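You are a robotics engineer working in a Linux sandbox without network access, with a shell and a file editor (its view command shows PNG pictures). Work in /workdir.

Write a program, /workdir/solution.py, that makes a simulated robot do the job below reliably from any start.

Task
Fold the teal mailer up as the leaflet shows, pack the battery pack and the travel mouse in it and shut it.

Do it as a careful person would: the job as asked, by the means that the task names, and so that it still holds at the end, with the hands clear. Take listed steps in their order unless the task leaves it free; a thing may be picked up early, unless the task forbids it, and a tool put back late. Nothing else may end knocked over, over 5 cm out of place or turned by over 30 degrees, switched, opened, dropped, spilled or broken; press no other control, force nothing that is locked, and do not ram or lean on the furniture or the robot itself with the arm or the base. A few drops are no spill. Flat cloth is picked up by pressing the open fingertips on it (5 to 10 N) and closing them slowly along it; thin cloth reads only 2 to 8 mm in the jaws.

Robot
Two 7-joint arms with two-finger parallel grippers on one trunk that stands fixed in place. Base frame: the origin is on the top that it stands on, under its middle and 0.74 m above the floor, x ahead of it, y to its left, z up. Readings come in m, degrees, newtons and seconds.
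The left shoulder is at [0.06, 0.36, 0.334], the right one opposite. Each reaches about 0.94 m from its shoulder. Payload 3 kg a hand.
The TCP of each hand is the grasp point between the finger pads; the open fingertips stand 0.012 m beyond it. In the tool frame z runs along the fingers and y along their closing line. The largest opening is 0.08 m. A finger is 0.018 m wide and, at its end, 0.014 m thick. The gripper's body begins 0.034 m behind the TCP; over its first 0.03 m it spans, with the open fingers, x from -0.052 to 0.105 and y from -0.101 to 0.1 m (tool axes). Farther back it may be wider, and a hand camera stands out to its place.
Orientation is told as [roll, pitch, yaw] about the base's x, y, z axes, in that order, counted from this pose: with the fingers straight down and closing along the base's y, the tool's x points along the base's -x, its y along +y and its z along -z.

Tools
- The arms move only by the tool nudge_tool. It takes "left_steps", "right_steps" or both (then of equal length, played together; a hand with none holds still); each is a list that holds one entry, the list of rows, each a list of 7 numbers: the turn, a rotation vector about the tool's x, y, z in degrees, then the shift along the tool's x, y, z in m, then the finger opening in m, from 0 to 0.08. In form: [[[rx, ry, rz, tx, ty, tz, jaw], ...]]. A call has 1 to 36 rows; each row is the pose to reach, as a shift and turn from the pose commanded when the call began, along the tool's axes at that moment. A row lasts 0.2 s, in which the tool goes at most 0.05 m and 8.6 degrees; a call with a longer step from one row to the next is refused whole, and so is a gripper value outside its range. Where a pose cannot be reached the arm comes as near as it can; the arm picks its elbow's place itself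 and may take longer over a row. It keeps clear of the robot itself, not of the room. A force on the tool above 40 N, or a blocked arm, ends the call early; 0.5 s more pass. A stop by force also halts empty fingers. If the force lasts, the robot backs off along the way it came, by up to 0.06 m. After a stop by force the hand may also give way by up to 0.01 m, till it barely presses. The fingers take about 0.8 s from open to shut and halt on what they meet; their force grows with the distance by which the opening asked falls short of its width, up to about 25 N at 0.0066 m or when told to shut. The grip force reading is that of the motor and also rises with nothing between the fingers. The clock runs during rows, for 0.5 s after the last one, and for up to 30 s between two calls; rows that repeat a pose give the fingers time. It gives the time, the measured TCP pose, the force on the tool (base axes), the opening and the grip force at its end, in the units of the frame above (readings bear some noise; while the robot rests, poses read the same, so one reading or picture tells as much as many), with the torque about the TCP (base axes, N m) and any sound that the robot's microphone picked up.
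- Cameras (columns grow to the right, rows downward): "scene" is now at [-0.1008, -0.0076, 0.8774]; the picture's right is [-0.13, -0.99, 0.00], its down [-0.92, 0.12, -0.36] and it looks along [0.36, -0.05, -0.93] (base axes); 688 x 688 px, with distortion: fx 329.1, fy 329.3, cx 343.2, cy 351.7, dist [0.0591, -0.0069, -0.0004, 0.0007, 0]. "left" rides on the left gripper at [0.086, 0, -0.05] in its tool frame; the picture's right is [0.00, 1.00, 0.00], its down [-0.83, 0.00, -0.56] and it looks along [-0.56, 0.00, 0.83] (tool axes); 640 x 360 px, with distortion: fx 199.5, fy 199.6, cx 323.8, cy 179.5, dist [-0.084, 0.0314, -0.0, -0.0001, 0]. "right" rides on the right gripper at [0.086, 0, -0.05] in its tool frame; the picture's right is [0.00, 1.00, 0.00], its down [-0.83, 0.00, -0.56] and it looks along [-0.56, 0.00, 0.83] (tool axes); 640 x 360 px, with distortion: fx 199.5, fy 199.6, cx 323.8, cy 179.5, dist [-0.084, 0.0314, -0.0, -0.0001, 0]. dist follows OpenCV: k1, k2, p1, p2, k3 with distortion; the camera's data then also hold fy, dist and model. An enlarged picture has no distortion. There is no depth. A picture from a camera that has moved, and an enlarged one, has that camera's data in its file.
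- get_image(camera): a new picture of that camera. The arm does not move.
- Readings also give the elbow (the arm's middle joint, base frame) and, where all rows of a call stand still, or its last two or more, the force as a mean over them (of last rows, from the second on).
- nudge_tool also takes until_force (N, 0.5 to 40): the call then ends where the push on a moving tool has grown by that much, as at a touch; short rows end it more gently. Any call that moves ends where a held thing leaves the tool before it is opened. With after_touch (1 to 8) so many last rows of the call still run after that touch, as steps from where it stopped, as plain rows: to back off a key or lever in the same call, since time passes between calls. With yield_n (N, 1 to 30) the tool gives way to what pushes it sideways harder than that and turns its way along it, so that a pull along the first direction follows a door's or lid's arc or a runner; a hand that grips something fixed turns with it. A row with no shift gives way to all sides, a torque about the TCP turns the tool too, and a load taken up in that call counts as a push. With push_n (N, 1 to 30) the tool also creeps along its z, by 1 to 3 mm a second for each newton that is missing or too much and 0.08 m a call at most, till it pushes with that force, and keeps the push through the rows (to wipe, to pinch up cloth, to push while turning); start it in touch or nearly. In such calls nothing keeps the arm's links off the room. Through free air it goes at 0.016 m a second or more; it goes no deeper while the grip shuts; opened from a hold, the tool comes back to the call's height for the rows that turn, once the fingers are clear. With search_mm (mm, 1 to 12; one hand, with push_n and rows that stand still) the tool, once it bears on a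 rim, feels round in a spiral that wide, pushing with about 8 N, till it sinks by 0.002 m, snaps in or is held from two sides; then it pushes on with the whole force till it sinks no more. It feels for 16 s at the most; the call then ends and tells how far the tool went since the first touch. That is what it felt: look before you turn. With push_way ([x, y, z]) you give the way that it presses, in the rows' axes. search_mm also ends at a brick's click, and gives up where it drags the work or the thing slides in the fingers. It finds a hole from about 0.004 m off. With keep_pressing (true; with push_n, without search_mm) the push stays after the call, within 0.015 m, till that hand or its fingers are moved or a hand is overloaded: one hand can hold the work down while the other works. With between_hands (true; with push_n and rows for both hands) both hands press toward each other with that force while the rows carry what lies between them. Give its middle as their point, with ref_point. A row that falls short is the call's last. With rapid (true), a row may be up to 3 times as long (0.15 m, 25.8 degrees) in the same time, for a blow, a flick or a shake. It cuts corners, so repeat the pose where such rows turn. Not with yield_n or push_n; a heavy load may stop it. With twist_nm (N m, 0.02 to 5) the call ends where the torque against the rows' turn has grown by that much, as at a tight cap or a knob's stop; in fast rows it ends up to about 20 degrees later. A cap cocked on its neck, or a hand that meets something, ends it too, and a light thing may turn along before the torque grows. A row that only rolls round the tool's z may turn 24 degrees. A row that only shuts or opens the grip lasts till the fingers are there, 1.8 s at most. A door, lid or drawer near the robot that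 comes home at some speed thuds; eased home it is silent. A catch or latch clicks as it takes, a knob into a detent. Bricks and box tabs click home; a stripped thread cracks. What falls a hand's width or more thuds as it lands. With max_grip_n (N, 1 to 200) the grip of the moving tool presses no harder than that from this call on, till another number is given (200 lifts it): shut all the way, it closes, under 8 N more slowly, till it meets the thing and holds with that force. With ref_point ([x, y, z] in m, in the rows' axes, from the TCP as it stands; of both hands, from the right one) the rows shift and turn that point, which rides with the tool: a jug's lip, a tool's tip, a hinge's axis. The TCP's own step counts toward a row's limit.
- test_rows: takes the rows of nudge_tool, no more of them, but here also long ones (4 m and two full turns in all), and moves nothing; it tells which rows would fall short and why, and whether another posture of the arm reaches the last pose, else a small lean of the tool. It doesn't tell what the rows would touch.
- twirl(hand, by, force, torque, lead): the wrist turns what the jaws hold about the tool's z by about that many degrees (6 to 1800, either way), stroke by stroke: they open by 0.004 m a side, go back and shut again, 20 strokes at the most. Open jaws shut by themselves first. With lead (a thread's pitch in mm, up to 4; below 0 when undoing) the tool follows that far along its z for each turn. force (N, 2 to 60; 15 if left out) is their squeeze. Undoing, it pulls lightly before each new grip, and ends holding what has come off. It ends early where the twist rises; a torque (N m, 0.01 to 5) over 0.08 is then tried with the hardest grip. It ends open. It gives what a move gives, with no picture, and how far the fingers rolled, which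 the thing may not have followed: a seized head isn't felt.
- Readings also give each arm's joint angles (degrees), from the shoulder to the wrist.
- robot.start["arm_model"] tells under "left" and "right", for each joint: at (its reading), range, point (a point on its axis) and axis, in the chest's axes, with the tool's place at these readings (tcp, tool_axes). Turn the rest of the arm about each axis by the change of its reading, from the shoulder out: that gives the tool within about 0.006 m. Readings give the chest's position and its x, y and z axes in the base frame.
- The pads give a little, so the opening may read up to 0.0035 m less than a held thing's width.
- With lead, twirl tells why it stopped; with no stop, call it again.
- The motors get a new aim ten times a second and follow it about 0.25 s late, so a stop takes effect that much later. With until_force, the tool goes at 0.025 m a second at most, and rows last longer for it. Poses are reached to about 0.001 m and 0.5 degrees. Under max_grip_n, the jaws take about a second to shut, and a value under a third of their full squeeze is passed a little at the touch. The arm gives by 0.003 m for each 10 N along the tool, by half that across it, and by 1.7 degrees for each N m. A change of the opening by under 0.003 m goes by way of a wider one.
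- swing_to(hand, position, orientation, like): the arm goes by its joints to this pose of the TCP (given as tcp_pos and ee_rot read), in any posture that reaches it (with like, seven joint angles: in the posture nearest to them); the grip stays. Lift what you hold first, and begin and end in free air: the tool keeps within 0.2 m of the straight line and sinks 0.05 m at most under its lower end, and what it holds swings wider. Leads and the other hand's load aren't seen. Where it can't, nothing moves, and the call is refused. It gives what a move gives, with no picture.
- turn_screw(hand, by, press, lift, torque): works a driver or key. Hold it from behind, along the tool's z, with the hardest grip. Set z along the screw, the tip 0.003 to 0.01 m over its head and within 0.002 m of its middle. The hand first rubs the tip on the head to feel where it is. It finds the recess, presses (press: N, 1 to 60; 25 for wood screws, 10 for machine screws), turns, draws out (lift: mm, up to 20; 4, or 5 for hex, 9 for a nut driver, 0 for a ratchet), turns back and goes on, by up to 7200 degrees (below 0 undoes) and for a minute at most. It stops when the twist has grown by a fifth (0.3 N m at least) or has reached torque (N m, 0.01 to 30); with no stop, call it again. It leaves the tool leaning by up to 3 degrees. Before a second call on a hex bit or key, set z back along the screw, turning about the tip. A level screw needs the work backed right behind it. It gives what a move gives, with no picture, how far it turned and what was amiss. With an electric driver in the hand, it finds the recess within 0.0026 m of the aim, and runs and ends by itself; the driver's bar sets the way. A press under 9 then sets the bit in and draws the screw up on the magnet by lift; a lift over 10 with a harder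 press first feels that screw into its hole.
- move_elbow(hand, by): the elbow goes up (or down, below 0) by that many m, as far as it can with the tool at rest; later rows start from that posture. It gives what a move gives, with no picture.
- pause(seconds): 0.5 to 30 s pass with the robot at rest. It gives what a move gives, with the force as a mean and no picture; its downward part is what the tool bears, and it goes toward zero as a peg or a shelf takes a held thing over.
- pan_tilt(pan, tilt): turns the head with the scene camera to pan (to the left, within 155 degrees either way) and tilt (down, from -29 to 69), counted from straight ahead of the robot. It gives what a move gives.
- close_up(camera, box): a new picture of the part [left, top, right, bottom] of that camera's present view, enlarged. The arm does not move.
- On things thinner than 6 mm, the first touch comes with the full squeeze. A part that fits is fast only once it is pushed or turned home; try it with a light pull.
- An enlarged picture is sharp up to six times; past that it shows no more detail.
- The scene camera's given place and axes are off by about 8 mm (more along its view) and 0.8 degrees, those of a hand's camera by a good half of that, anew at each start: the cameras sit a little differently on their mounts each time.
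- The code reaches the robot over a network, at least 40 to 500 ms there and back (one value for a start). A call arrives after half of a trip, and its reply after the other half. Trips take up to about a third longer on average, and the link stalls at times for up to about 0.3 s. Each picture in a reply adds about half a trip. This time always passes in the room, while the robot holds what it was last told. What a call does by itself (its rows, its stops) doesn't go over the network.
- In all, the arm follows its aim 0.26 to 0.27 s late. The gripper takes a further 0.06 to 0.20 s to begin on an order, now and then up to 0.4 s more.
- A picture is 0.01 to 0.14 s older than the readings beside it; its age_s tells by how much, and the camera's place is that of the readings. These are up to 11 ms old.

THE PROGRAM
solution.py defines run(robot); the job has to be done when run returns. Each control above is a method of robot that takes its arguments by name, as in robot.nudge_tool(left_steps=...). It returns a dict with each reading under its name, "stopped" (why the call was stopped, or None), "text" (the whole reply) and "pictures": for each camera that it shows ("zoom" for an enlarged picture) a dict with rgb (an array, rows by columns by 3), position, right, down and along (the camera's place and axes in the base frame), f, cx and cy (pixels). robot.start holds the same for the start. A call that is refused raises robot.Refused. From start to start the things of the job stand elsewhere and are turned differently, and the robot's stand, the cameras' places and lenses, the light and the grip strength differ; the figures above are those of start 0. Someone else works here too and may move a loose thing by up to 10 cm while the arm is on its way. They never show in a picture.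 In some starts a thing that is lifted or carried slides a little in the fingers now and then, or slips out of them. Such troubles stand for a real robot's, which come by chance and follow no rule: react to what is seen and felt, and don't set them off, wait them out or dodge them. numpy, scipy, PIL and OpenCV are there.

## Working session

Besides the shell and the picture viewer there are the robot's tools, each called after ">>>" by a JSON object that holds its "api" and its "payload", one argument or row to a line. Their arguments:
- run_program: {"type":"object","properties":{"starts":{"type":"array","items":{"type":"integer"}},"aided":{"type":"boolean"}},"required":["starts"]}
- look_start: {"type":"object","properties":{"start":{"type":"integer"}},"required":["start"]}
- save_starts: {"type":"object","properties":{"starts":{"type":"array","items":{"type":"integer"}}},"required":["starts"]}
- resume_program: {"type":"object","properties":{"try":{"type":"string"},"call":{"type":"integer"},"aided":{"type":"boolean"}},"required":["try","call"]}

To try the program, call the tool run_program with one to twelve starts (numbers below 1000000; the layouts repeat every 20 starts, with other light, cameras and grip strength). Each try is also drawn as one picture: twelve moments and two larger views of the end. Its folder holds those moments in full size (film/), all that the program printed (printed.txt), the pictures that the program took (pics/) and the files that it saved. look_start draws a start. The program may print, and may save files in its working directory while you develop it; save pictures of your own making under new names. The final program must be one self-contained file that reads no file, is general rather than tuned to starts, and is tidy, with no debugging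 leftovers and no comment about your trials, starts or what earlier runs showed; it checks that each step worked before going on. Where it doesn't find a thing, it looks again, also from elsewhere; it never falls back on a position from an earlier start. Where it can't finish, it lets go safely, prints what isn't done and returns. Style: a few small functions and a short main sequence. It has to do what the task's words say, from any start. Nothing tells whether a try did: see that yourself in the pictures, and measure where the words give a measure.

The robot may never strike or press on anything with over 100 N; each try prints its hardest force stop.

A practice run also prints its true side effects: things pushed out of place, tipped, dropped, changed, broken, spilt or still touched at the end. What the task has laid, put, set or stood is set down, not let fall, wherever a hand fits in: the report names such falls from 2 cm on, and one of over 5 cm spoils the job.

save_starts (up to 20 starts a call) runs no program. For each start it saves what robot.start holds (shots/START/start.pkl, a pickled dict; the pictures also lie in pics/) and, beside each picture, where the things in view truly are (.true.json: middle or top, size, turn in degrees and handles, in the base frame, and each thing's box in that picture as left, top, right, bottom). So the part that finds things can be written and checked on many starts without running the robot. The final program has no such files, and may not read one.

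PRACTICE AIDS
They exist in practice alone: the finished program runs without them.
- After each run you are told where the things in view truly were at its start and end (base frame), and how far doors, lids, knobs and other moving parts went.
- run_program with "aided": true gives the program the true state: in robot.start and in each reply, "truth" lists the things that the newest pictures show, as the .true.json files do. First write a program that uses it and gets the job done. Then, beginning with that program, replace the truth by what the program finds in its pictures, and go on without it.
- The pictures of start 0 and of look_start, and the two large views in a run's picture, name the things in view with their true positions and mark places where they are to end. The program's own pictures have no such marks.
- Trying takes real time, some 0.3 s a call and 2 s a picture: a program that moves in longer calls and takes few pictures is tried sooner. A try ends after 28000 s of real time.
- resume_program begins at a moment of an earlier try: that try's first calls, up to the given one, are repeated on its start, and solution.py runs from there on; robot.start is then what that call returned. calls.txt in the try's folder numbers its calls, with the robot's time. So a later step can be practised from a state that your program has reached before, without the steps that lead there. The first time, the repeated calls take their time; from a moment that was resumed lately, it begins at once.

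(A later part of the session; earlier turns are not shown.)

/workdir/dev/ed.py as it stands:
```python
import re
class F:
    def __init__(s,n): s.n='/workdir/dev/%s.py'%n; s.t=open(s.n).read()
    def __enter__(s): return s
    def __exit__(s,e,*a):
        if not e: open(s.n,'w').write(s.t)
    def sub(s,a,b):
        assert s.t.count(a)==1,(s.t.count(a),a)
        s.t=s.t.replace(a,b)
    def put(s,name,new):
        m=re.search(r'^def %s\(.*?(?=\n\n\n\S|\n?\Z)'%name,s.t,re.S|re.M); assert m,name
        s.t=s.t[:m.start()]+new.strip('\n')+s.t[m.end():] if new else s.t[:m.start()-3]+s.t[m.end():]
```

View /workdir/pics/m.png

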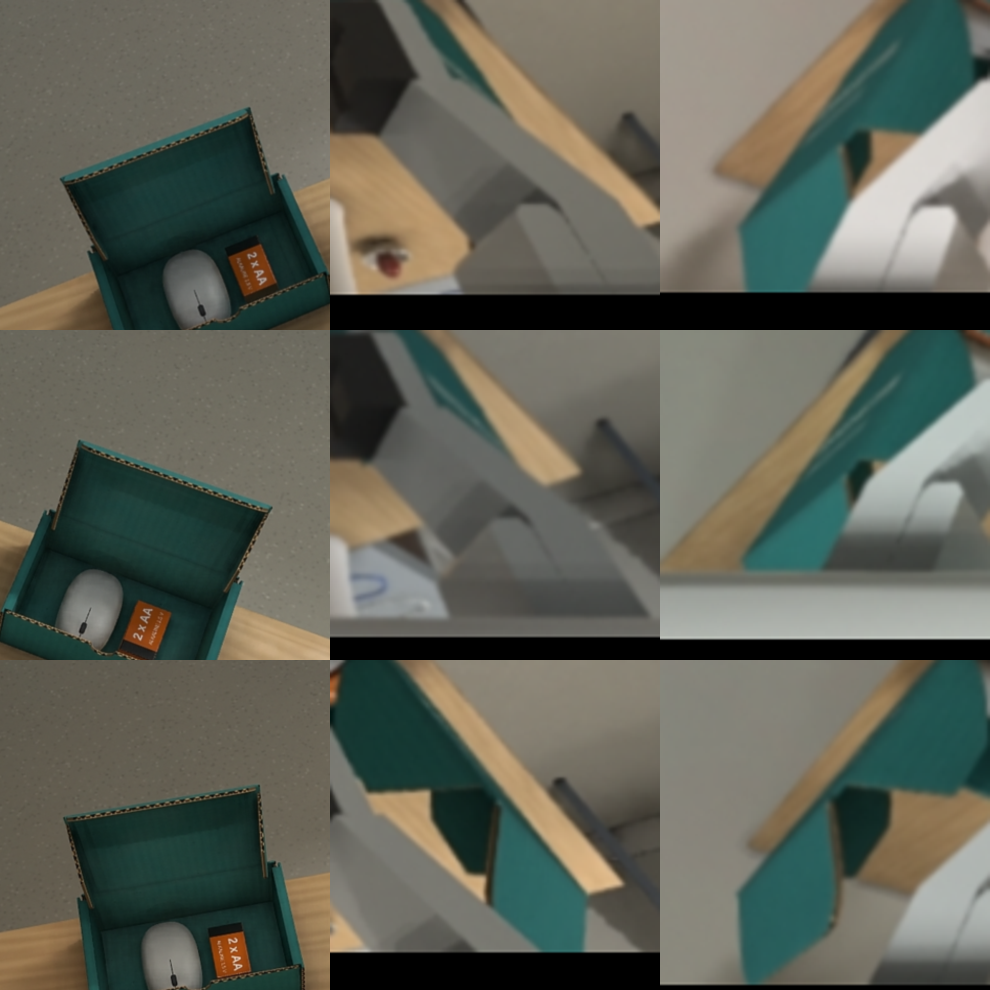

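```bash
cd /workdir; cat dev/job.py; cat dev/final.py; cat dev/lint.py
```

```text
def pick(rig, eyes, kind, choose):
    """Take an item, looking at it again from close by; gives its place and the grasp."""
    item, missed = eyes.find(kind), 0
    for _ in tries(f"the {kind.name} could not be taken", 7):
        grasps = choose(item)
        if not grasps:
            raise Trouble(f"the {kind.name} lies out of reach")
        grasp = grasps[missed // 2 % len(grasps)]
        hand, back = grasp.hand, -grasp.pose[1][:, 2]
        rig.swing(hand, shifted(grasp.pose, back * HOVER))
        rig.go(hand, (*shifted(grasp.pose, back * 0.06), WIDE_OPEN), *[shifted(grasp.pose, back * 0.036)] * 3)
        match, close = spot_item(eyes.view(hand), kind, eyes.table, kind is BATTERY)
        twist = wrap(2 * (close.yaw - item.yaw)) / 2
        note('close', kind, match, close)
        below = match > 0.5 and distance(close.origin, item.origin) < 0.018 and abs(twist) < 15
        if below:
            pose = close.origin + turn(Z, twist) @ (grasp.pose[0] - item.origin), turn(Z, twist) @ grasp.pose[1]
            if rig.go(hand, *[shifted(pose, back * height * MM) for height in (34, 22, 13, 6, 0)]):
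                rig.grip(hand, 0.0)
                trace('item', rig, hand)
                if rig.holds(hand, grasp.width):
                    return close, grasp._replace(pose=pose)
            missed += 1
        leave_item(rig, hand)
        item = close if match > 0.7 and not below else eyes.find(kind)


def clear_work_area(rig, eyes):
    """Move aside each item that the blank would sweep as it is turned, or that lies between the arms."""
    box, middles = eyes.mailer.frame(), (PIVOT, X * (eyes.table.edge - 0.26))
    for kind, second in ((BATTERY, MOUSE), (MOUSE, BATTERY)):
        reach = SWEEP + kind.length * MM / 2
        keep_off = [*((middle, reach) for middle in middles), (box.at(-180, 0), 0.1), (box.at(180, 0), 0.1)]
        for attempt in tries(f"the {kind.name} could not be moved aside", 4):
            place = eyes.find(kind).origin
            if min(distance(place, middle) for middle in middles) > reach - 0.02 * (attempt > 0):
                break
            neighbours = [eyes.find(second).origin]
            item, grasp = pick(rig, eyes, kind, lambda item: item_grasps(item, kind))
            radii = NEAREST + 0.008, np.clip(distance(item.origin, SHOULDER[grasp.hand]), 0.25, 0.315)
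            goal = free_spot(grasp.hand, kind, eyes.table, item.origin, item.origin, keep_off, neighbours, radii)
            shift_item(rig, item, grasp, goal)


def slide_blank(rig, eyes):
    """Slide the blank till its front wall sticks out beyond the table or, without such an edge, is clear of the robot."""
    for _ in tries("the blank could not be slid into place", 8):
        box = eyes.look("front wall")
        x, y, _ = box.at(0, -HALF_DEEP)
        if eyes.table.free_edge:
            by, slack, gain = np.array([eyes.table.edge + 0.011 - x, np.clip(y, -0.07, 0.07) - y, 0]), 0.06, 1.3
        else:
            by, slack, gain = np.array([eyes.table.edge - 0.345 - x, -0.02 - y, 0]), 0.028, 1.15
        if -0.03 < by[0] < 0.012 and abs(by[1]) < slack:
            return box
        drag(rig, box, by * min(gain, 0.14 / np.linalg.norm(by)))


def bend_over_edge(rig, eyes):
    """Bend the front wall up at the table's edge; gives the hand that then holds it."""
    for _ in tries("the front wall could not be gripped"):
        box = slide_blank(rig, eyes)
        hand = nearer_hand(box.at(0, -350))
        if raise_front_wall(rig, box, hand):
            eyes.mailer["front wall"] = 60
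            return hand
        let_go(rig, hand)
        rig.stand_by(hand)


def bend_on_table(rig, eyes):
    """Bend the front wall up on the table; gives the hand that is to take it."""
    for _ in tries("the front wall could not be lifted", 5):
        lift_front_wall(rig, slide_blank(rig, eyes), "right")
        eyes.mailer["front wall"] = 60
        eyes.look("front wall")
        if eyes.mailer["front wall"] > 47:
            return "right"


def arrived(box, goal, attempt):
    """Whether the mailer is near enough to a goal; later attempts get more slack."""
    slack = max(1, 0.65 * attempt)
    return distance(box.origin, goal.origin) < 0.014 * slack and abs(wrap(box.yaw - goal.yaw)) < 6 * slack


def move_mailer(rig, eyes, hand, camera, goal):
    """Carry the mailer by its front wall, which that hand may be holding already, till it is seen at a goal."""
    grasp = by_front_wall(camera)
    for attempt in tries("the mailer could not be carried to its place", 4):
        box, wall = eyes.mailer.frame(), eyes.mailer["front wall"]
        if rig.holds(hand, CARD) or take(rig, hand, grasp(box), -box.y * 0.028 * cos(wall)):
            # Under a creased wall the blank stays level, and is lifted clear of the table's edge; else it trails.
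            carry(rig, hand, grasp, box, goal, 0.029 + 0.005 * attempt if wall > 75 else 0.012 - 0.003 * attempt)
            eyes.mailer.put(goal)
        let_go(rig, hand)
        rig.stand_by(hand)
        if arrived(eyes.look("front wall"), goal, attempt):
            return


def set_up(rig, eyes, hand, carrier, camera):
    """Bring the blank to the work place for one hand; the other holds it down by a side flap or, near its base, by the lid."""
    move_mailer(rig, eyes, carrier, camera, work_place(eyes.table, hand))
    press_floor(rig, eyes.mailer.frame(), other(hand), *((146, 34) if eyes.table.free_edge else (70, 172)), WIDE_OPEN)


def keep_set_up(rig, eyes, hand):
    """Set the blank up anew if it isn't at the work place for that hand."""
    if not arrived(eyes.mailer.frame(), work_place(eyes.table, hand), 3):
        withdraw(rig, rig.holder)
        rig.stand_by(*HANDS)
        eyes.look()
        set_up(rig, eyes, hand, "right", 1)


def fold_front_wall(rig, eyes):
    """Bend the front wall up, bring the blank to the work place by it, and crease it to stand upright."""
    hand = bend_over_edge(rig, eyes) if eyes.table.free_edge else bend_on_table(rig, eyes)
    set_up(rig, eyes, "right", hand, eyes.mailer.frame().side(hand))
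    for attempt in tries("the front wall did not stay up"):
        keep_set_up(rig, eyes, "right")
        crease_front_wall(rig, eyes.mailer.frame(), "right")
        eyes.look("front wall")
        if eyes.mailer["front wall"] > 80 - 2 * attempt:
            return


def fold_ears(rig, eyes, hand):
    """Fold in the two ears at that hand's end, while the other hand holds the blank down."""
    mailer, front, back = eyes.mailer, f"{hand} front ear", f"{hand} back ear"
    for _ in tries(f"the {hand} ears did not stay folded", 5):
        keep_set_up(rig, eyes, hand)
        if mailer[front] < 76:
            fold_front_ear(rig, mailer.frame(), hand)
            mailer[front] = 86
        if mailer[back] < 76:
            fold_back_ear(rig, mailer.frame(), hand, eyes.table.free_edge)
            mailer[back] = 86
        withdraw(rig, hand)
        rig.stand_by(hand)
        eyes.look(front, back)
        if min(mailer[front], mailer[back]) >= 76:
            return


def fold_all_ears(rig, eyes):
    fold_ears(rig, eyes, "right")
    fold_ears(rig, eyes, "left")
    withdraw(rig, rig.holder)


def bend_side_flap(rig, eyes, hand):
    """Bend a side flap up far enough to get a finger under it, while the other hand holds the mailer by a wall."""
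    name = f"{hand} outer wall"
    for attempt in tries(f"the {hand} side flap did not stay raised", 4):
        crease_side_flap(rig, eyes.mailer.frame(), hand, (12, 22, 28, 32)[attempt])
        eyes.mailer[name] = 41
        eyes.look(name)
        if eyes.mailer[name] > 27:
            return


def raise_back_wall(rig, eyes):
    """Raise the back wall with the left hand; the right one ends up keeping it there."""
    for _ in tries("the back wall could not be raised", 4):
        box = eyes.mailer.frame()
        press_floor(rig, box, "right", 187, -8, 0.036)
        if not eyes.table.free_edge and eyes.mailer["back wall"] < 12:
            crease_back_wall(rig, box, "left")
            eyes.mailer["back wall"] = 20
            box = eyes.look("back wall")
        clear = eyes.table.free_edge or eyes.mailer["back wall"] >= 12
        if clear and raise_lid(rig, box, "left", eyes.mailer["back wall"]):
            rig.push("left", -Z, 7, keep_pressing=True)
            rig.go("right", *[shifted(rig.pose("right"), Z * height) for height in (0.01, 0.07)], step=0.016)
            eyes.mailer.expect({"back wall": 92, "lid": 7, "tuck": -8})
            pin_back_wall(rig, eyes.look(), "left")
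            eyes.mailer.expect({"back wall": 84, "lid": -5, "tuck": 0, "right back ear": 100})
            eyes.look("back wall")
            if 76 < eyes.mailer["back wall"] < 96:
                return
        let_go(rig, "left")
        leave_back_ear(rig, box, "right")
        rig.stand_by("left")
        eyes.look("back wall", "lid")


def close_side(rig, eyes, hand, holder=None):
    """Raise a side's outer wall, roll its inner wall over the ears and press the tabs home."""
    roll_side_wall(rig, eyes.mailer.frame(), hand)
    eyes.mailer.expect({f"{hand} outer wall": 90, f"{hand} wall top": 87, f"{hand} inner wall": 58})
    pinch_side_wall(rig, eyes.look(), hand, holder)
    eyes.mailer.expect({f"{hand} wall top": 71, f"{hand} inner wall": 109})
    seat_tabs(rig, eyes.look(), hand, holder)
    eyes.mailer.lock({f"{hand} {panel}": 90 for panel in ("front ear", "back ear", "outer wall", "wall top", "inner wall")})


def build_left_side(rig, eyes):
    for _ in tries("the front wall could not be gripped"):
        if take(rig, "right", by_front_wall(1)(eyes.look())):
            break
        let_go(rig, "right")
    eyes.mailer["front wall"] = 88
    bend_side_flap(rig, eyes, "left")
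    if eyes.table.free_edge:
        let_go(rig, "right")
        eyes.look()
    else:
        place = work_place(eyes.table, "left")
        move_mailer(rig, eyes, "right", 1, Frame(place.origin + Y * 0.11, place.yaw))
    raise_back_wall(rig, eyes)
    close_side(rig, eyes, "left", "right")
    leave_back_ear(rig, eyes.mailer.frame(), "right")


def build_right_side(rig, eyes):
    """The left hand, still at its finished wall, turns the mailer by it and then holds it down."""
    grasp, goal = by_side_wall("left"), work_place(eyes.table)
    eyes.mailer["right back ear"] = 86
    for attempt in tries("the mailer could not be carried to its place", 4):
        rig.go("left", (*shifted(rig.pose("left"), Z * 0.008), 0.04))
        box = eyes.look()
        rig.go("left", grasp(box), step=0.012)
        rig.grip("left", 0.0)
        carry(rig, "left", grasp, box, goal)
        eyes.mailer.put(goal)
        if arrived(eyes.look(), goal, attempt) and rig.holds("left", 9.3):
            break
    if eyes.mailer["right back ear"] < 76:
        refold_back_ear(rig, eyes.mailer.frame(), "right")
        eyes.mailer["right back ear"] = 86
    bend_side_flap(rig, eyes, "right")
    hold_wall_top(rig, eyes.mailer.frame(), "left")
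    box = eyes.look()
    close_side(rig, eyes, "right")
    eyes.mailer.lock({"front wall": 88, "back wall": 87})
    rise(rig, "left", Y * 0.025)
    rig.stand_by("left")
    rig.go("right", (*shifted(rig.pose("right"), Z * 0.008), 0.03), step=0.012)
    rise(rig, "right", -box.y * 0.005)
    rig.stand_by("right")


def pack(rig, eyes, kind, neighbours):
    """Put an item in or, if it can't be taken upright by its long sides, shift it beside the mailer."""
    def choose(item):
        grasps = [grasp for grasp in item_grasps(item, kind) if grasp.hand == nearer_hand(item.origin)]
        return [grasp for grasp in grasps if not grasp.lean and grasp.width == kind.width] or grasps

    item, grasp = pick(rig, eyes, kind, choose)
    if grasp.lean or grasp.width != kind.width:
        middle = eyes.mailer.frame().origin
        shift_item(rig, item, grasp, free_spot(grasp.hand, kind, eyes.table, item.origin, middle, [(middle, 0.21)], neighbours))
    else:
        lay_in(rig, eyes.look(), grasp, kind)


def pack_both(rig, eyes):
    """The battery pack goes in first, unless it lies against the mouse or would have to be carried over it."""
    waiting = BATTERY, MOUSE
    for _ in tries("the items could not be packed", 16):
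        eyes.look()
        waiting = [kind for kind in waiting if not eyes.is_packed(kind)]
        if not waiting:
            return
        places = [eyes.find(kind).origin for kind in waiting]
        if 0 < places[0][1] * places[-1][1] < places[0][1] ** 2 or distance(places[0], places[-1]) < 0.08:
            pack(rig, eyes, waiting[-1], places[:-1])
        else:
            pack(rig, eyes, waiting[0], places[1:])


def fold_lid_flaps(rig, eyes, hand, with_tuck):
    """Fold the wing at that hand's end, after the tuck if asked, while the other hand holds the front wall."""
    holder, wing, mailer = other(hand), f"{hand} wing", eyes.mailer
    for attempt in tries(f"the lid's {hand} flaps did not stay folded", 5):
        box = eyes.look("lid", wing, "tuck")
        tuck_due, wing_due = with_tuck and mailer["tuck"] < 30, mailer[wing] < min(87, 93 - 3 * attempt)
        if not tuck_due and not wing_due:
            return
        way = out_from_under_lid(box, holder)
        rig.swing(holder, way[-1])
        rig.go(holder, *way[::-1], step=0.012)
        rig.grip(holder, 0.0)
        trace('grip', rig, holder)
        if rig.holds(holder, CARD):
            rig.push(holder, -Z, 12, keep_pressing=True)
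            if tuck_due:
                crease_tuck(rig, box, hand, mailer["lid"], mailer["tuck"])
                mailer["tuck"] = 52
            if wing_due:
                fold_wing(rig, box, hand)
                mailer[wing] = 94
            rig.stand_by(hand)
        rig.grip(holder, WIDE_OPEN)
        rig.go(holder, *way, step=0.012)
        rig.stand_by(holder)


def shut(rig, eyes):
    mailer = eyes.mailer
    for attempt in tries("the lid did not stay shut"):
        hold_from_side(rig, mailer.frame(), "left")
        if attempt:
            reopen_lid(rig, mailer.frame(), "right")
            mailer.expect({"lid": 10, "tuck": 45})
            eyes.look("lid", "tuck")
        shut_lid(rig, mailer.frame(), "right", mailer["lid"])
        rig.stand_by(*HANDS)
        mailer.expect({"lid": 90, "tuck": 88})
        eyes.look("lid")
        if 84 < mailer["lid"] < 106:
            return


def give_up(rig):
    """Set down what is held, open both hands and take them away."""
    rig.holder = None
    for hand in HANDS:
        if rig.jaw[hand] == 0 and rig.gap(hand) > 0.02:
            p, R = rig.pose(hand)
            rig.go(hand, (np.r_[p[:2], 0.018], R), step=0.005, until_force=5)
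        slack = 0.065 if 0.001 < rig.gap(hand) < 0.007 else 0.012     # a single wall needs room to spring back
        rig.grip(hand, min(rig.gap(hand) + slack, WIDE_OPEN))
        withdraw(rig, hand)


STAGES = (("finding the mailer", lambda rig, eyes: eyes.survey()),
          ("clearing the work area", clear_work_area),
          ("the front wall", fold_front_wall),
          ("the ears", fold_all_ears),
          ("the back wall and the left side", build_left_side),
          ("the right side", build_right_side),
          ("packing the battery pack and the travel mouse", pack_both),
          ("the left wing", lambda rig, eyes: fold_lid_flaps(rig, eyes, "left", False)),
          ("the tuck and the right wing", lambda rig, eyes: fold_lid_flaps(rig, eyes, "right", True)),
          ("shutting the lid", shut))


def run(robot):
    rig = Rig(robot)
    eyes = Eyes(rig)
    for index, (_, stage) in enumerate(STAGES):
        try:
            stage(rig, eyes)
        except (Trouble, robot.Refused) as trouble:
            give_up(rig)
            print(f"Stopped: {trouble}. Not done: {', '.join(name for name, _ in STAGES[index:])}.")
            return
    print("The mailer is folded, packed and shut.")
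"""Builds the tidy program: no overlay, no logging lines."""
import re,sys
src=''.join(open('/workdir/dev/%s.py'%f).read() for f in ('head','base','vision','items','steps','job'))
src=''.join(l for l in src.splitlines(True) if not re.match(r'\s*(trace|peek|note)\(',l))
assert not re.search(r'\b(trace|peek|note)\(',src)
compile(src,'solution.py','exec')
open(sys.argv[1] if len(sys.argv)>1 else '/workdir/solution.py','w').write(src)
import symtable,builtins,sys,runpy
src=open('/workdir/solution.py').read(); g=runpy.run_path('/workdir/solution.py'); assert 'run' in g,'NO RUN'
used=set()
def walk(t):
    for s in t.get_symbols():
        if s.is_referenced() and (s.is_global() or t.get_type()=='module'):
            used.add(s.get_name())
            if s.get_name() not in g and not hasattr(builtins,s.get_name()): print('UNDEFINED',s.get_name(),'in',t.get_name())
    for c in t.get_children(): walk(c)
walk(symtable.symtable(src,'s','exec'))
if len(sys.argv)>1: print('unused',[k for k in g if k not in used and not k.startswith('__')])
print('lint ok',src.count('\n'),'lines')
```

```bash
cd /workdir; python - <<'E'
import sys; sys.path.insert(0,'dev')
from ed import F
with F('job') as f:
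    f.sub("except (Trouble, robot.Refused) as trouble:", "except (Trouble, robot.Refused, cv2.error, ValueError) as trouble:")
E
python dev/final.py; python dev/lint.py u; sed -n 1,520p solution.py
```

```text
unused ['run']
lint ok 1742 lines
"""Fold the teal mailer, pack the battery pack and the travel mouse in it, and shut it."""
import re
from collections import namedtuple

import cv2
import numpy as np
from scipy.optimize import least_squares, minimize
from scipy.spatial.transform import Rotation

X, Y, Z = np.eye(3)
MM = 0.001

# The robot, in m.
HANDS = ("left", "right")
SHOULDER = {"left": np.array([0.06, 0.36, 0.334]), "right": np.array([0.06, -0.36, 0.334])}
NEAREST = 0.325              # a wrist any closer to its own base than this is cramped
MAST_ROOM = 0.11, 0.135      # how wide a forearm keeps of the mast at the origin: on its own side, and across
BASE_ROOM = 0.122            # how wide a hand keeps of the other arm's axis
FINGERS_DOWN = np.diag([-1.0, 1.0, -1.0])
TIP = 12.3 * MM              # fingertips beyond the TCP
HALF_WIDE = 9 * MM           # half a finger's width
FINGER = 14 * MM             # a finger's thickness
TOE = (-HALF_WIDE, 0, TIP)   # the edge of the shut fingertips that faces away from the camera
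WIDE_OPEN = 0.08
GIVE = np.array([0.15, 0.15, 0.3]) * MM    # how far the arm gives per newton, in tool axes
HOVER = 0.10
PIVOT = np.array([0.37, -0.04, 0.0])       # where the blank is turned round
SWEEP = 0.285                              # and the room that this takes

# The mailer, in mm: x along its length, y towards the lid, from the middle of its floor.
CARD = 3.0
HALF_DEEP, WALL = 54.0, 58.3
EAR_CREASE, EAR = 87.5, 50.3
SIDE_CREASE, OUTER, WALL_TOP, INNER = 90.7, 59.3, 6.5, 57.8
RIM = OUTER + CARD           # height of the finished side walls
HINGE = 60.2                 # height of the lid's crease once the back wall is up
LID, LID_END = 105.0, 217.0  # the lid's depth; the way from the back wall's crease to the tuck's end
WING_CREASE = 80.0

# What is to be packed, in mm: its size, how high over the table it is gripped, and its place along the mailer.
Kind = namedtuple("Kind", "name length width height low place")
BATTERY, MOUSE = Kind("battery pack", 54, 32, 16, 6.5, 33), Kind("travel mouse", 87, 52, 26, 9, -22)
Grasp = namedtuple("Grasp", "hand pose width lean")

# The pictures.
TEAL = 0.08                  # card is at least this much more cyan than red, for its brightness
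MOUNT_ERROR = np.array([0.008, 0.008, 0.008, 0.005, 0.005, 0.005])
CELL = 0.004
TABLE_GRID = np.moveaxis(np.mgrid[-0.06:0.66:CELL, -0.66:0.66:CELL, 0:1][..., 0], 0, 2)
BENCH = np.s_[40:115, 70:290]              # the cells of that grid in front of the robot
Edges = namedtuple("Edges", "view owner marks across level weight")
Colours = namedtuple("Colours", "wood foreign orange pale")


class Trouble(Exception):
    """A step did not work out."""


def tries(failure, count=3):
    """Counts the tries of a step; the loop is left on success, and running out of them is a Trouble."""
    yield from range(count)
    raise Trouble(failure)


def sin(deg):
    return np.sin(np.radians(deg))


def cos(deg):
    return np.cos(np.radians(deg))


def unit(v):
    return np.asarray(v, float) / np.linalg.norm(v)


def unit_rows(a):
    return a / np.maximum(np.linalg.norm(a, axis=1, keepdims=True), 1e-9)


def distance(a, b):
    return np.linalg.norm((a - b)[:2])


def turn(axis, deg):
    return Rotation.from_rotvec(unit(axis) * np.radians(deg)).as_matrix()


def heading(v):
    return np.degrees(np.arctan2(v[1], v[0]))


def wrap(deg, middle=0.0):
    return (deg - middle + 180) % 360 - 180 + middle


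def other(hand):
    return "left" if hand == "right" else "right"


def side_of(hand):
    return 1 if hand == "left" else -1


def nearer_hand(point):
    return "left" if point[1] > 0 else "right"


def axes(wrist, camera):
    """Tool axes with the wrist that way from the fingers and the camera on that side."""
    z = -unit(wrist)
    x = unit(camera - z * (z @ camera))
    return np.column_stack([x, np.cross(z, x), z])


def leaning(R, *leans):
    """Tool axes R tipped, in turn, towards each level direction by its angle."""
    for way, deg in leans:
        R = turn(np.cross(Z, way), deg) @ R
    return R


def placed(point, R, spot=(0, 0, TIP)):
    """The tool pose that puts a spot of the hand (tool axes) at a point."""
    return point - R @ np.asarray(spot, float), R


def standing(point, R, jaw=0.0):
    """The tool pose with the fingertips over a point and their lowest corner at its height."""
    rise = abs(R[2, 0]) * HALF_WIDE + abs(R[2, 1]) * (jaw / 2 + FINGER)
    return placed(point + Z * rise, R)


def shifted(pose, by):
    return (pose[0] + by, *pose[1:])


def wrist_roll(hand, point, camera):
    """The last joint's angle for an upright hand at a point with its camera on that side."""
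    return wrap(side_of(hand) * (heading(-camera) - heading(point - SHOULDER[hand])), -45)


def past_mast(start, end):
    """How near a straight line comes to the robot's mast."""
    return np.linalg.norm(np.linspace(start, end, 25)[:, :2], axis=1).min()


class Frame:
    """A place on the table with a heading; points in it are given in mm."""

    def __init__(self, origin, yaw):
        self.origin = np.array([origin[0], origin[1], 0.0])
        self.yaw = yaw
        self.R = turn(Z, yaw)
        self.x, self.y = self.R[:, 0], self.R[:, 1]

    def at(self, x, y, z=0.0):
        return self.origin + self.R @ np.array([x, y, z]) * MM

    def local(self, point):
        return (point - self.origin) @ self.R / MM

    def side(self, hand):
        """Which way along x that hand's arm lies."""
        return np.sign(self.x[1]) * side_of(hand)


class Rig:
    """The robot, moved by poses in the base frame: (position, axes) or (position, axes, jaw)."""

    def __init__(self, robot):
        self.robot = robot
        self.now = robot.start
        self.told = {}
        self.holder = None     # the hand that is to keep the blank down till it is moved
        self.jaw = {h: float(np.clip(self.gap(h), 0, WIDE_OPEN)) for h in HANDS}
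        self.settle(*HANDS)

    def pose(self, hand):
        R = Rotation.from_euler("xyz", self.now[hand + "_ee_rot"], degrees=True).as_matrix()
        return np.array(self.now[hand + "_tcp_pos"]), R @ FINGERS_DOWN

    def force(self, hand):
        return np.array(self.now[hand + "_contact_force"])

    def gap(self, hand):
        return self.now[hand + "_finger_gap"]

    def holds(self, hand, thickness):
        """Whether the jaws have shut on something about that many mm thick; it reads thicker if it sits askew."""
        return self.jaw[hand] == 0 and -min(6.0, 0.6 * thickness) < self.gap(hand) / MM - thickness < 8

    def bears_down(self, hand):
        return self.force(hand)[2] > 4

    def settle(self, *hands):
        for hand in hands:
            self.told[hand] = self.pose(hand)

    def aim(self, hand):
        """The commanded pose; after a push it is worked out from how far the arm has given."""
        p, R = self.pose(hand)
        return self.told.get(hand) or (p - R @ (GIVE * (R.T @ self.force(hand))), R)

    def rows(self, hand, way, step, spin):
        (p, R), jaw, rows = self.aim(hand), self.jaw[hand], []
        for pose in way:
            q, Q = pose[:2]
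            jaw = pose[2] if len(pose) > 2 else jaw
            twist = Rotation.from_matrix(R.T @ Q).as_rotvec()
            need = max(np.linalg.norm(q - p) / step, np.degrees(np.linalg.norm(twist)) / spin)
            count = max(1, int(np.ceil(need - 1e-6)))
            for part in np.arange(1, count + 1) / count:
                rows.append((p + (q - p) * part, R @ Rotation.from_rotvec(twist * part).as_matrix(), jaw))
            p, R = q, Q
        return rows

    def move(self, ways, step=0.03, spin=8.0, push_way=None, carrying=False, **options):
        """Lead each hand through its poses; tells whether they got through without a stop."""
        self.keep_holding(ways)
        paths = {hand: self.rows(hand, way, step, spin) for hand, way in ways.items()}
        length, first, load = max(map(len, paths.values())), 0, sum(map(self.gap, ways))
        while first < length:
            call, ends = dict(options), {}
            for hand, path in paths.items():
                p, R = self.aim(hand)
                part = [path[min(i, len(path) - 1)] for i in range(first, min(first + 36, length))]
                call[hand + "_steps"] = [[[*Rotation.from_matrix(R.T @ Q).as_rotvec(degrees=True).tolist(),
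                                           *(R.T @ (q - p)).tolist(), float(jaw)] for q, Q, jaw in part]]
                ends[hand] = part[-1]
                if push_way is not None:
                    call["push_way"] = (R.T @ push_way).tolist()
            self.now = self.robot.nudge_tool(**call)
            for hand, (q, Q, self.jaw[hand]) in ends.items():
                if "push_n" in options:
                    self.told.pop(hand, None)
                elif hand in self.told:
                    self.told[hand] = q, Q
                elif np.linalg.norm(self.force(hand)) < 2.5:
                    self.settle(hand)
            if self.now["stopped"] or "out of reach" in self.now["text"]:
                self.settle(*self.told)
                row = self.harmless_stop()
                if not row or carrying and sum(map(self.gap, ways)) < 0.6 * load:
                    return False
                first += max(1, row - 2)
                rest = {hand: path[min(first, len(path) - 1):] for hand, path in paths.items()}
                return first >= length or self.move(rest, step, spin, push_way, carrying, **options)
            first += 36
        return True

    def harmless_stop(self):
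        """The row in which a move was stopped, if only by a slip in the jaws or by a jolt to the holder."""
        cause = rf"(left the tool|\({self.holder} hand\): the force(?!.*other arm))"
        found = re.search(rf"row (\d+) .*{cause}", self.now["stopped"] or "")
        return found and int(found[1])

    def keep_holding(self, moving):
        """A stop by force ends the holder's push; it is taken up again before the other hand goes on."""
        holder, self.holder = self.holder, None
        if holder and holder not in moving:
            for _ in range(3):
                if self.force(holder)[2] < 12:
                    self.hold_down(holder)
            self.holder = holder

    def go(self, hand, *way, **options):
        return self.move({hand: way}, **options)

    def grip(self, hand, jaw, **options):
        return self.go(hand, (*self.aim(hand), jaw), **options)

    def push(self, hand, way, newtons, seconds=1.4, **options):
        return self.go(hand, *[self.aim(hand)] * round(seconds / 0.2), push_way=way, push_n=newtons, **options)

    def hold_down(self, hand, newtons=25, draw=np.zeros(3)):
        """Bear down on what is just below, draw it aside if asked, and stay pressing."""
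        self.push(hand, -Z, 8, 1.2)
        self.go(hand, *[shifted(self.aim(hand), draw * min(1, row / 4)) for row in range(7)],
                push_way=-Z, push_n=newtons, keep_pressing=True)

    def wait(self, seconds):
        self.now = self.robot.pause(seconds=seconds)

    def posture(self, hand, p, R):
        """Joint angles for a pose with the elbow as nearly straight up as the joints' ranges allow."""
        arm = self.robot.start["arm_model"][hand]
        chest, (low, high) = np.array(self.robot.start["chest position"]), np.array(arm["range"]).T
        low[2], high[2] = -72, 69
        bearing = heading(p - SHOULDER[hand]) * side_of(hand)
        wish, weight = np.array([-bearing, 20, 0, 150, 0, 20, 0]), np.array([3, 1, 3, 0, 1, 1, 0]) / 100

        def miss(q):
            tcp, tool = np.array(arm["tcp"]), np.array(arm["tool_axes"]).T
            turns = Rotation.from_rotvec(np.array(arm["axis"]) * (q - arm["at"])[:, None], degrees=True).as_matrix()
            for point, T in zip(arm["point"][::-1], turns[::-1]):
                tcp, tool = point + T @ (tcp - point), T @ tool
            return np.r_[(chest + tcp - p) * 200, (tool - R).ravel() * 40, (q - wish) * weight]

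        guesses = [wish + [0, 0, 0, 0, wrist, 0, wrap(wrist_roll(hand, p, R[:, 0]) - wrist, -45)] for wrist in (0, 80, -80)]
        fits = [least_squares(miss, np.clip(q, low + 9, high - 9), bounds=(low + 8, high - 5), max_nfev=50) for q in guesses]
        return min(fits, key=lambda fit: fit.cost).x

    def swing(self, hand, pose):
        """Take a hand through free air; if the direct way is refused, by way of its stand-by place."""
        try:
            self.swing_straight(hand, pose)
        except self.robot.Refused:
            self.stand_by(hand)
            self.swing_straight(hand, pose)

    def swing_straight(self, hand, pose):
        p, R = pose[:2]
        rpy, like = Rotation.from_matrix(R @ FINGERS_DOWN).as_euler("xyz", degrees=True), self.posture(hand, p, R)
        for _ in range(2):
            self.now = self.robot.swing_to(hand=hand, position=p.tolist(), orientation=rpy.tolist(), like=like.tolist())
            self.settle(hand)
            if self.now["stopped"]:
                self.settle(*self.told)
            elif np.abs(self.now[hand + "_joint angles"] - like).max() < 45:
                return
        if self.now["stopped"]:
            raise Trouble(f"the {hand} arm met something on its way")

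    def stand_by(self, *hands):
        """Put hands out of the way, their cameras on the table."""
        for hand in hands:
            pose = np.array([0.42, 0.34 * side_of(hand), 0.24]), axes(Z, turn(Z, 45 * side_of(hand)) @ X)
            if np.linalg.norm(self.pose(hand)[0] - pose[0]) > 0.005:
                self.swing_straight(hand, pose)


class View:
    """A picture freed of distortion, with its camera's place; `mount` is that camera's error: a turn and a shift."""

    def __init__(self, picture, mount):
        self.mount = mount
        self.given = picture["position"], np.column_stack([picture["right"], picture["down"], picture["along"]])
        self.lens = np.array([[picture["f"], 0, picture["cx"]], [0, picture.get("fy", picture["f"]), picture["cy"]], [0, 0, 1]])
        rgb = cv2.undistort(picture["rgb"], self.lens, np.array(picture.get("dist", np.zeros(5))))
        self.rgb = cv2.GaussianBlur(rgb.astype(np.float32), (0, 0), 0.6)
        red, green, blue = np.moveaxis(self.rgb, 2, 0)
        self.cyan = (green + blue) / 2 - red
        self.teal = self.cyan / (red + green + blue + 15)

    def place(self):
        position, R = self.given
        return position + R @ self.mount[3:], R @ cv2.Rodrigues(self.mount[:3])[0]

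    def project(self, points):
        position, R = self.place()
        seen = (points - position) @ R @ self.lens.T
        return seen[..., :2] / np.maximum(seen[..., 2:], 0.005)

    def on_level(self, pixels, height):
        """The points at that height which these pixels show."""
        position, R = self.place()
        rays = np.c_[pixels, np.ones(len(pixels))] @ np.linalg.inv(self.lens).T @ R.T
        return position + rays * (height - position[2]) / np.minimum(rays[:, 2:], -0.01)

    def sample(self, image, pixels):
        return cv2.remap(image, pixels.astype(np.float32), None, cv2.INTER_LINEAR)


def panels():
    """The blank's panels: name, parent, the way from its crease into it, and its outline, starting at the crease."""
    def mirrored(half):
        return half + [(-x, y) for x, y in half[::-1]]

    def both_edges(half):
        return half + [(x, -y) for x, y in half[::-1]]

    ear = [(87.5, 57.5), (134, 57.5), (137.8, 61.5), (137.8, 96), (112.5, 109.6), (87.5, 111.2)]
    wing = [(80, 116), (88, 117.5), (96, 121), (104, 127), (112, 135.5), (121, 146), (129.7, 160.5), (129.7, 194), (80, 211.5)]
    corner = [(53 + 22 * cos(a), 249 + 22 * sin(a)) for a in (0, 22, 45, 68, 90)]
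    found = [("floor", None, Y, mirrored([(90.7, -54), (90.7, 54)])),
             ("front wall", "floor", -Y, mirrored([(87.5, -54), (87.5, -112.8), (11, -112.8), (5.5, -102.8)])),
             ("back wall", "floor", Y, mirrored([(87.5, 54), (87.5, 113)])),
             ("lid", "back wall", Y, mirrored([(80, 113), (80, 218)])),
             ("tuck", "lid", Y, mirrored([(75, 218), *corner]))]
    for side, s in (("left", -1), ("right", 1)):
        for name, parent, outline in (("front ear", "front wall", [(x, -y) for x, y in ear]),
                                      ("back ear", "back wall", ear),
                                      ("wing", "lid", wing),
                                      ("outer wall", "floor", both_edges([(90.7, 55.3), (150, 55.3)])),
                                      ("wall top", f"{side} outer wall", both_edges([(150, 51.7), (156.5, 51.7)])),
                                      ("inner wall", f"{side} wall top", both_edges([(156.5, 49.9), (214.3, 49.9)]))):
            found.append((f"{side} {name}", parent, s * X, [(s * x, y) for x, y in outline]))
    return found


class Mailer:
    """The mailer as hinged panels. Its state is x and y in mm, its heading, and the angle of each crease."""

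    def __init__(self):
        self.names, parents, self.outs, outlines = zip(*panels())
        self.parents = [self.names.index(name) if name else None for name in parents]
        self.outlines = [np.c_[outline, np.full(len(outline), CARD / 2)] for outline in outlines]
        self.state = np.zeros(2 + len(self.names))
        self.loose = np.ones(len(self.names) - 1, bool)
        self.chart = np.full((600, 600), -1, np.int16)
        marks = []
        for index, outline in enumerate(self.outlines):
            corners = outline[:, :2].astype(np.float32)
            cv2.fillPoly(self.chart, [np.round(corners + 300).astype(np.int32)], index)
            for start, end in zip(outline, np.roll(outline, -1, 0)):
                outward = unit(np.cross(end - start, Z)) * np.sign(cv2.contourArea(corners, True))
                count = int(np.linalg.norm(end - start) / 4)
                marks += [(index, start + (end - start) * (i + 0.5) / count, outward) for i in range(count)]
        self.owner, self.marks, self.outward = map(np.array, zip(*marks))
        beyond, parents = self.panel_at(self.marks + self.outward), np.array([-2, *self.parents[1:], -2])
        self.crease = np.where(parents[self.owner] == beyond, self.owner, np.where(parents[beyond] == self.owner, beyond, 0))

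    def panel_at(self, points):
        column, row = np.clip(points + 300.5, 0, 599).astype(int).T[:2]
        return self.chart[row, column]

    def __getitem__(self, name):
        return self.state[2 + self.names.index(name)]

    def __setitem__(self, name, angle):
        self.state[2 + self.names.index(name)] = angle

    def expect(self, angles):
        for name, angle in angles.items():
            self[name] = angle

    def frame(self):
        return Frame(self.state[:2] * MM, self.state[2])

    def put(self, frame):
        self.state[:3] = *frame.origin[:2] / MM, frame.yaw

    def unfolded(self, state):
        """For each panel, the turn and the shift that take it from the flat blank to where it is, in mm."""
        folds = Rotation.from_rotvec(np.vstack([Z, np.cross(self.outs[1:], Z)]) * state[2:, None], degrees=True).as_matrix()
        turns, shifts = [folds[0]], [np.r_[state[:2], 0]]
        for fold, parent, outline in zip(folds[1:], self.parents[1:], self.outlines[1:]):
            turns.append(turns[parent] @ fold)
            shifts.append(shifts[parent] + (turns[parent] - turns[-1]) @ outline[0])
        return np.array(turns), np.array(shifts)

    def placed(self, state, owner, points):
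        turns, shifts = self.unfolded(state)
        return (np.einsum("nij,nj->ni", turns[owner], points) + shifts[owner]) * MM

    def in_sight(self, view):
        """The outline's marks on the faces that a camera sees, unless another panel hides them."""
        turns, shifts = self.unfolded(self.state)
        eyes = np.einsum("nji,nj->ni", turns, view.place()[0] / MM - shifts)
        marks = self.marks + np.outer(np.sign(eyes[self.owner, 2]), Z * CARD / 2)
        points = self.placed(self.state, self.owner, marks) / MM
        sight = unit_rows(eyes[self.owner] - marks)
        clear = (np.abs(sight[:, 2]) > 0.15) & ((self.crease == 0) | (self.state[2 + self.crease] > 25))
        for index, eye in enumerate(eyes):
            there = (points - shifts[index]) @ turns[index]
            part = (CARD / 2 - there[:, 2]) / (eye[2] - there[:, 2])
            met = self.panel_at(there + part[:, None] * (eye - there))
            clear &= (met != index) | (part < 0.003) | (part > 1) | (self.owner == index)
        return self.owner[clear], marks[clear], self.outward[clear]

    def edges(self, view, within):
        """For each mark in sight, the nearest end of the teal across its edge, if there is one within so many mm."""
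        owner, marks, outward = self.in_sight(view)
        points, beside, along = (self.placed(self.state, owner, marks + by) for by in (0, outward, np.cross(outward, Z)))
        pixels = view.project(points)
        across = unit_rows(view.project(along) - pixels)[:, ::-1] * (1, -1)
        across *= np.sign(np.sum(across * (view.project(beside) - pixels), 1))[:, None]
        scale = view.lens[0, 0] * MM / np.linalg.norm(points - view.place()[0], axis=1)
        offsets = np.arange(-24, 25)
        lines = pixels[:, None] + across[:, None] * offsets[:, None]
        cyan, teal = view.sample(view.cyan, lines), view.sample(view.teal, lines)
        drop = np.roll(cyan, 1, 1) - np.roll(cyan, -1, 1)
        before, after, inside = np.roll(drop, 1, 1), np.roll(drop, -1, 1), np.roll(teal, 2, 1)
        ends = (drop > before) & (drop >= after) & (drop > 4) & (inside > TEAL) & (inside - np.roll(teal, -2, 1) > 0.1)
        ends &= np.abs(offsets) < np.minimum(within * scale + 1.5, 22)[:, None]
        rows, best = np.arange(len(marks)), np.argmin(np.where(ends, np.abs(offsets), 99), 1)
        peak = ((before - after) / np.minimum(before + after - 2 * drop, -1e-3) / 2)[rows, best]
        level = np.sum(across * pixels, 1) + offsets[best] + peak
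        found = ends[rows, best] & np.all((pixels > 25) & (pixels < np.array(view.teal.shape[::-1]) - 25), 1)
        return Edges(view, *(a[found] for a in (owner, marks, across, level, 1 / np.hypot(0.6, 0.6 * scale))))

    def misses(self, state, edges):
        pixels = edges.view.project(self.placed(state, edges.owner, edges.marks))
        return (np.sum(edges.across * pixels, 1) - edges.level) * edges.weight

    def fit(self, views, slack, mounts=()):
        """Move the state, each part within its slack, till the outline lies on the edges in the pictures.

        Cameras whose mounts are given are calibrated along with it."""
        free = np.flatnonzero(slack)
        spread = np.concatenate([slack[free], *[MOUNT_ERROR] * len(mounts)])
        prior = np.r_[self.state[free], np.zeros(6 * len(mounts))]
        values = np.concatenate([self.state[free], *mounts])

        def misses(values):
            self.state[free] = values[:len(free)]
            for mount, value in zip(mounts, values[len(free):].reshape(-1, 6)):
                mount[:] = value
            return np.concatenate([self.misses(self.state, edges) for edges in found])

        for within in (16, 12, 8, 5, 3, 2, 2):
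            found = [self.edges(view, within) for view in views]
            slopes = np.column_stack([misses(values + change / 100) for change in np.diag(spread)])
            now = misses(values)
            slopes, step = (slopes - now[:, None]) * 100, np.zeros(len(values))
            for _ in range(5):
                trust = 0.2 / (1 + ((now + slopes @ step) / (within / 2)) ** 2)
                step = np.linalg.solve(slopes.T * trust @ slopes + np.eye(len(step)),
                                       (prior - values) / spread - slopes.T * trust @ now)
            values = values + step * spread
            misses(values)

    def support(self, view):
        """The share of the outline in sight that lies on an edge in a picture."""
        return len(self.edges(view, 1).owner) / max(1, len(self.in_sight(view)[0]))

    def misfit(self, view):
        """By how many square mm the silhouette misses the teal in a picture; card that may be hidden counts less."""
        scale = view.lens[0, 0] * MM / np.linalg.norm(self.frame().origin - view.place()[0])
```

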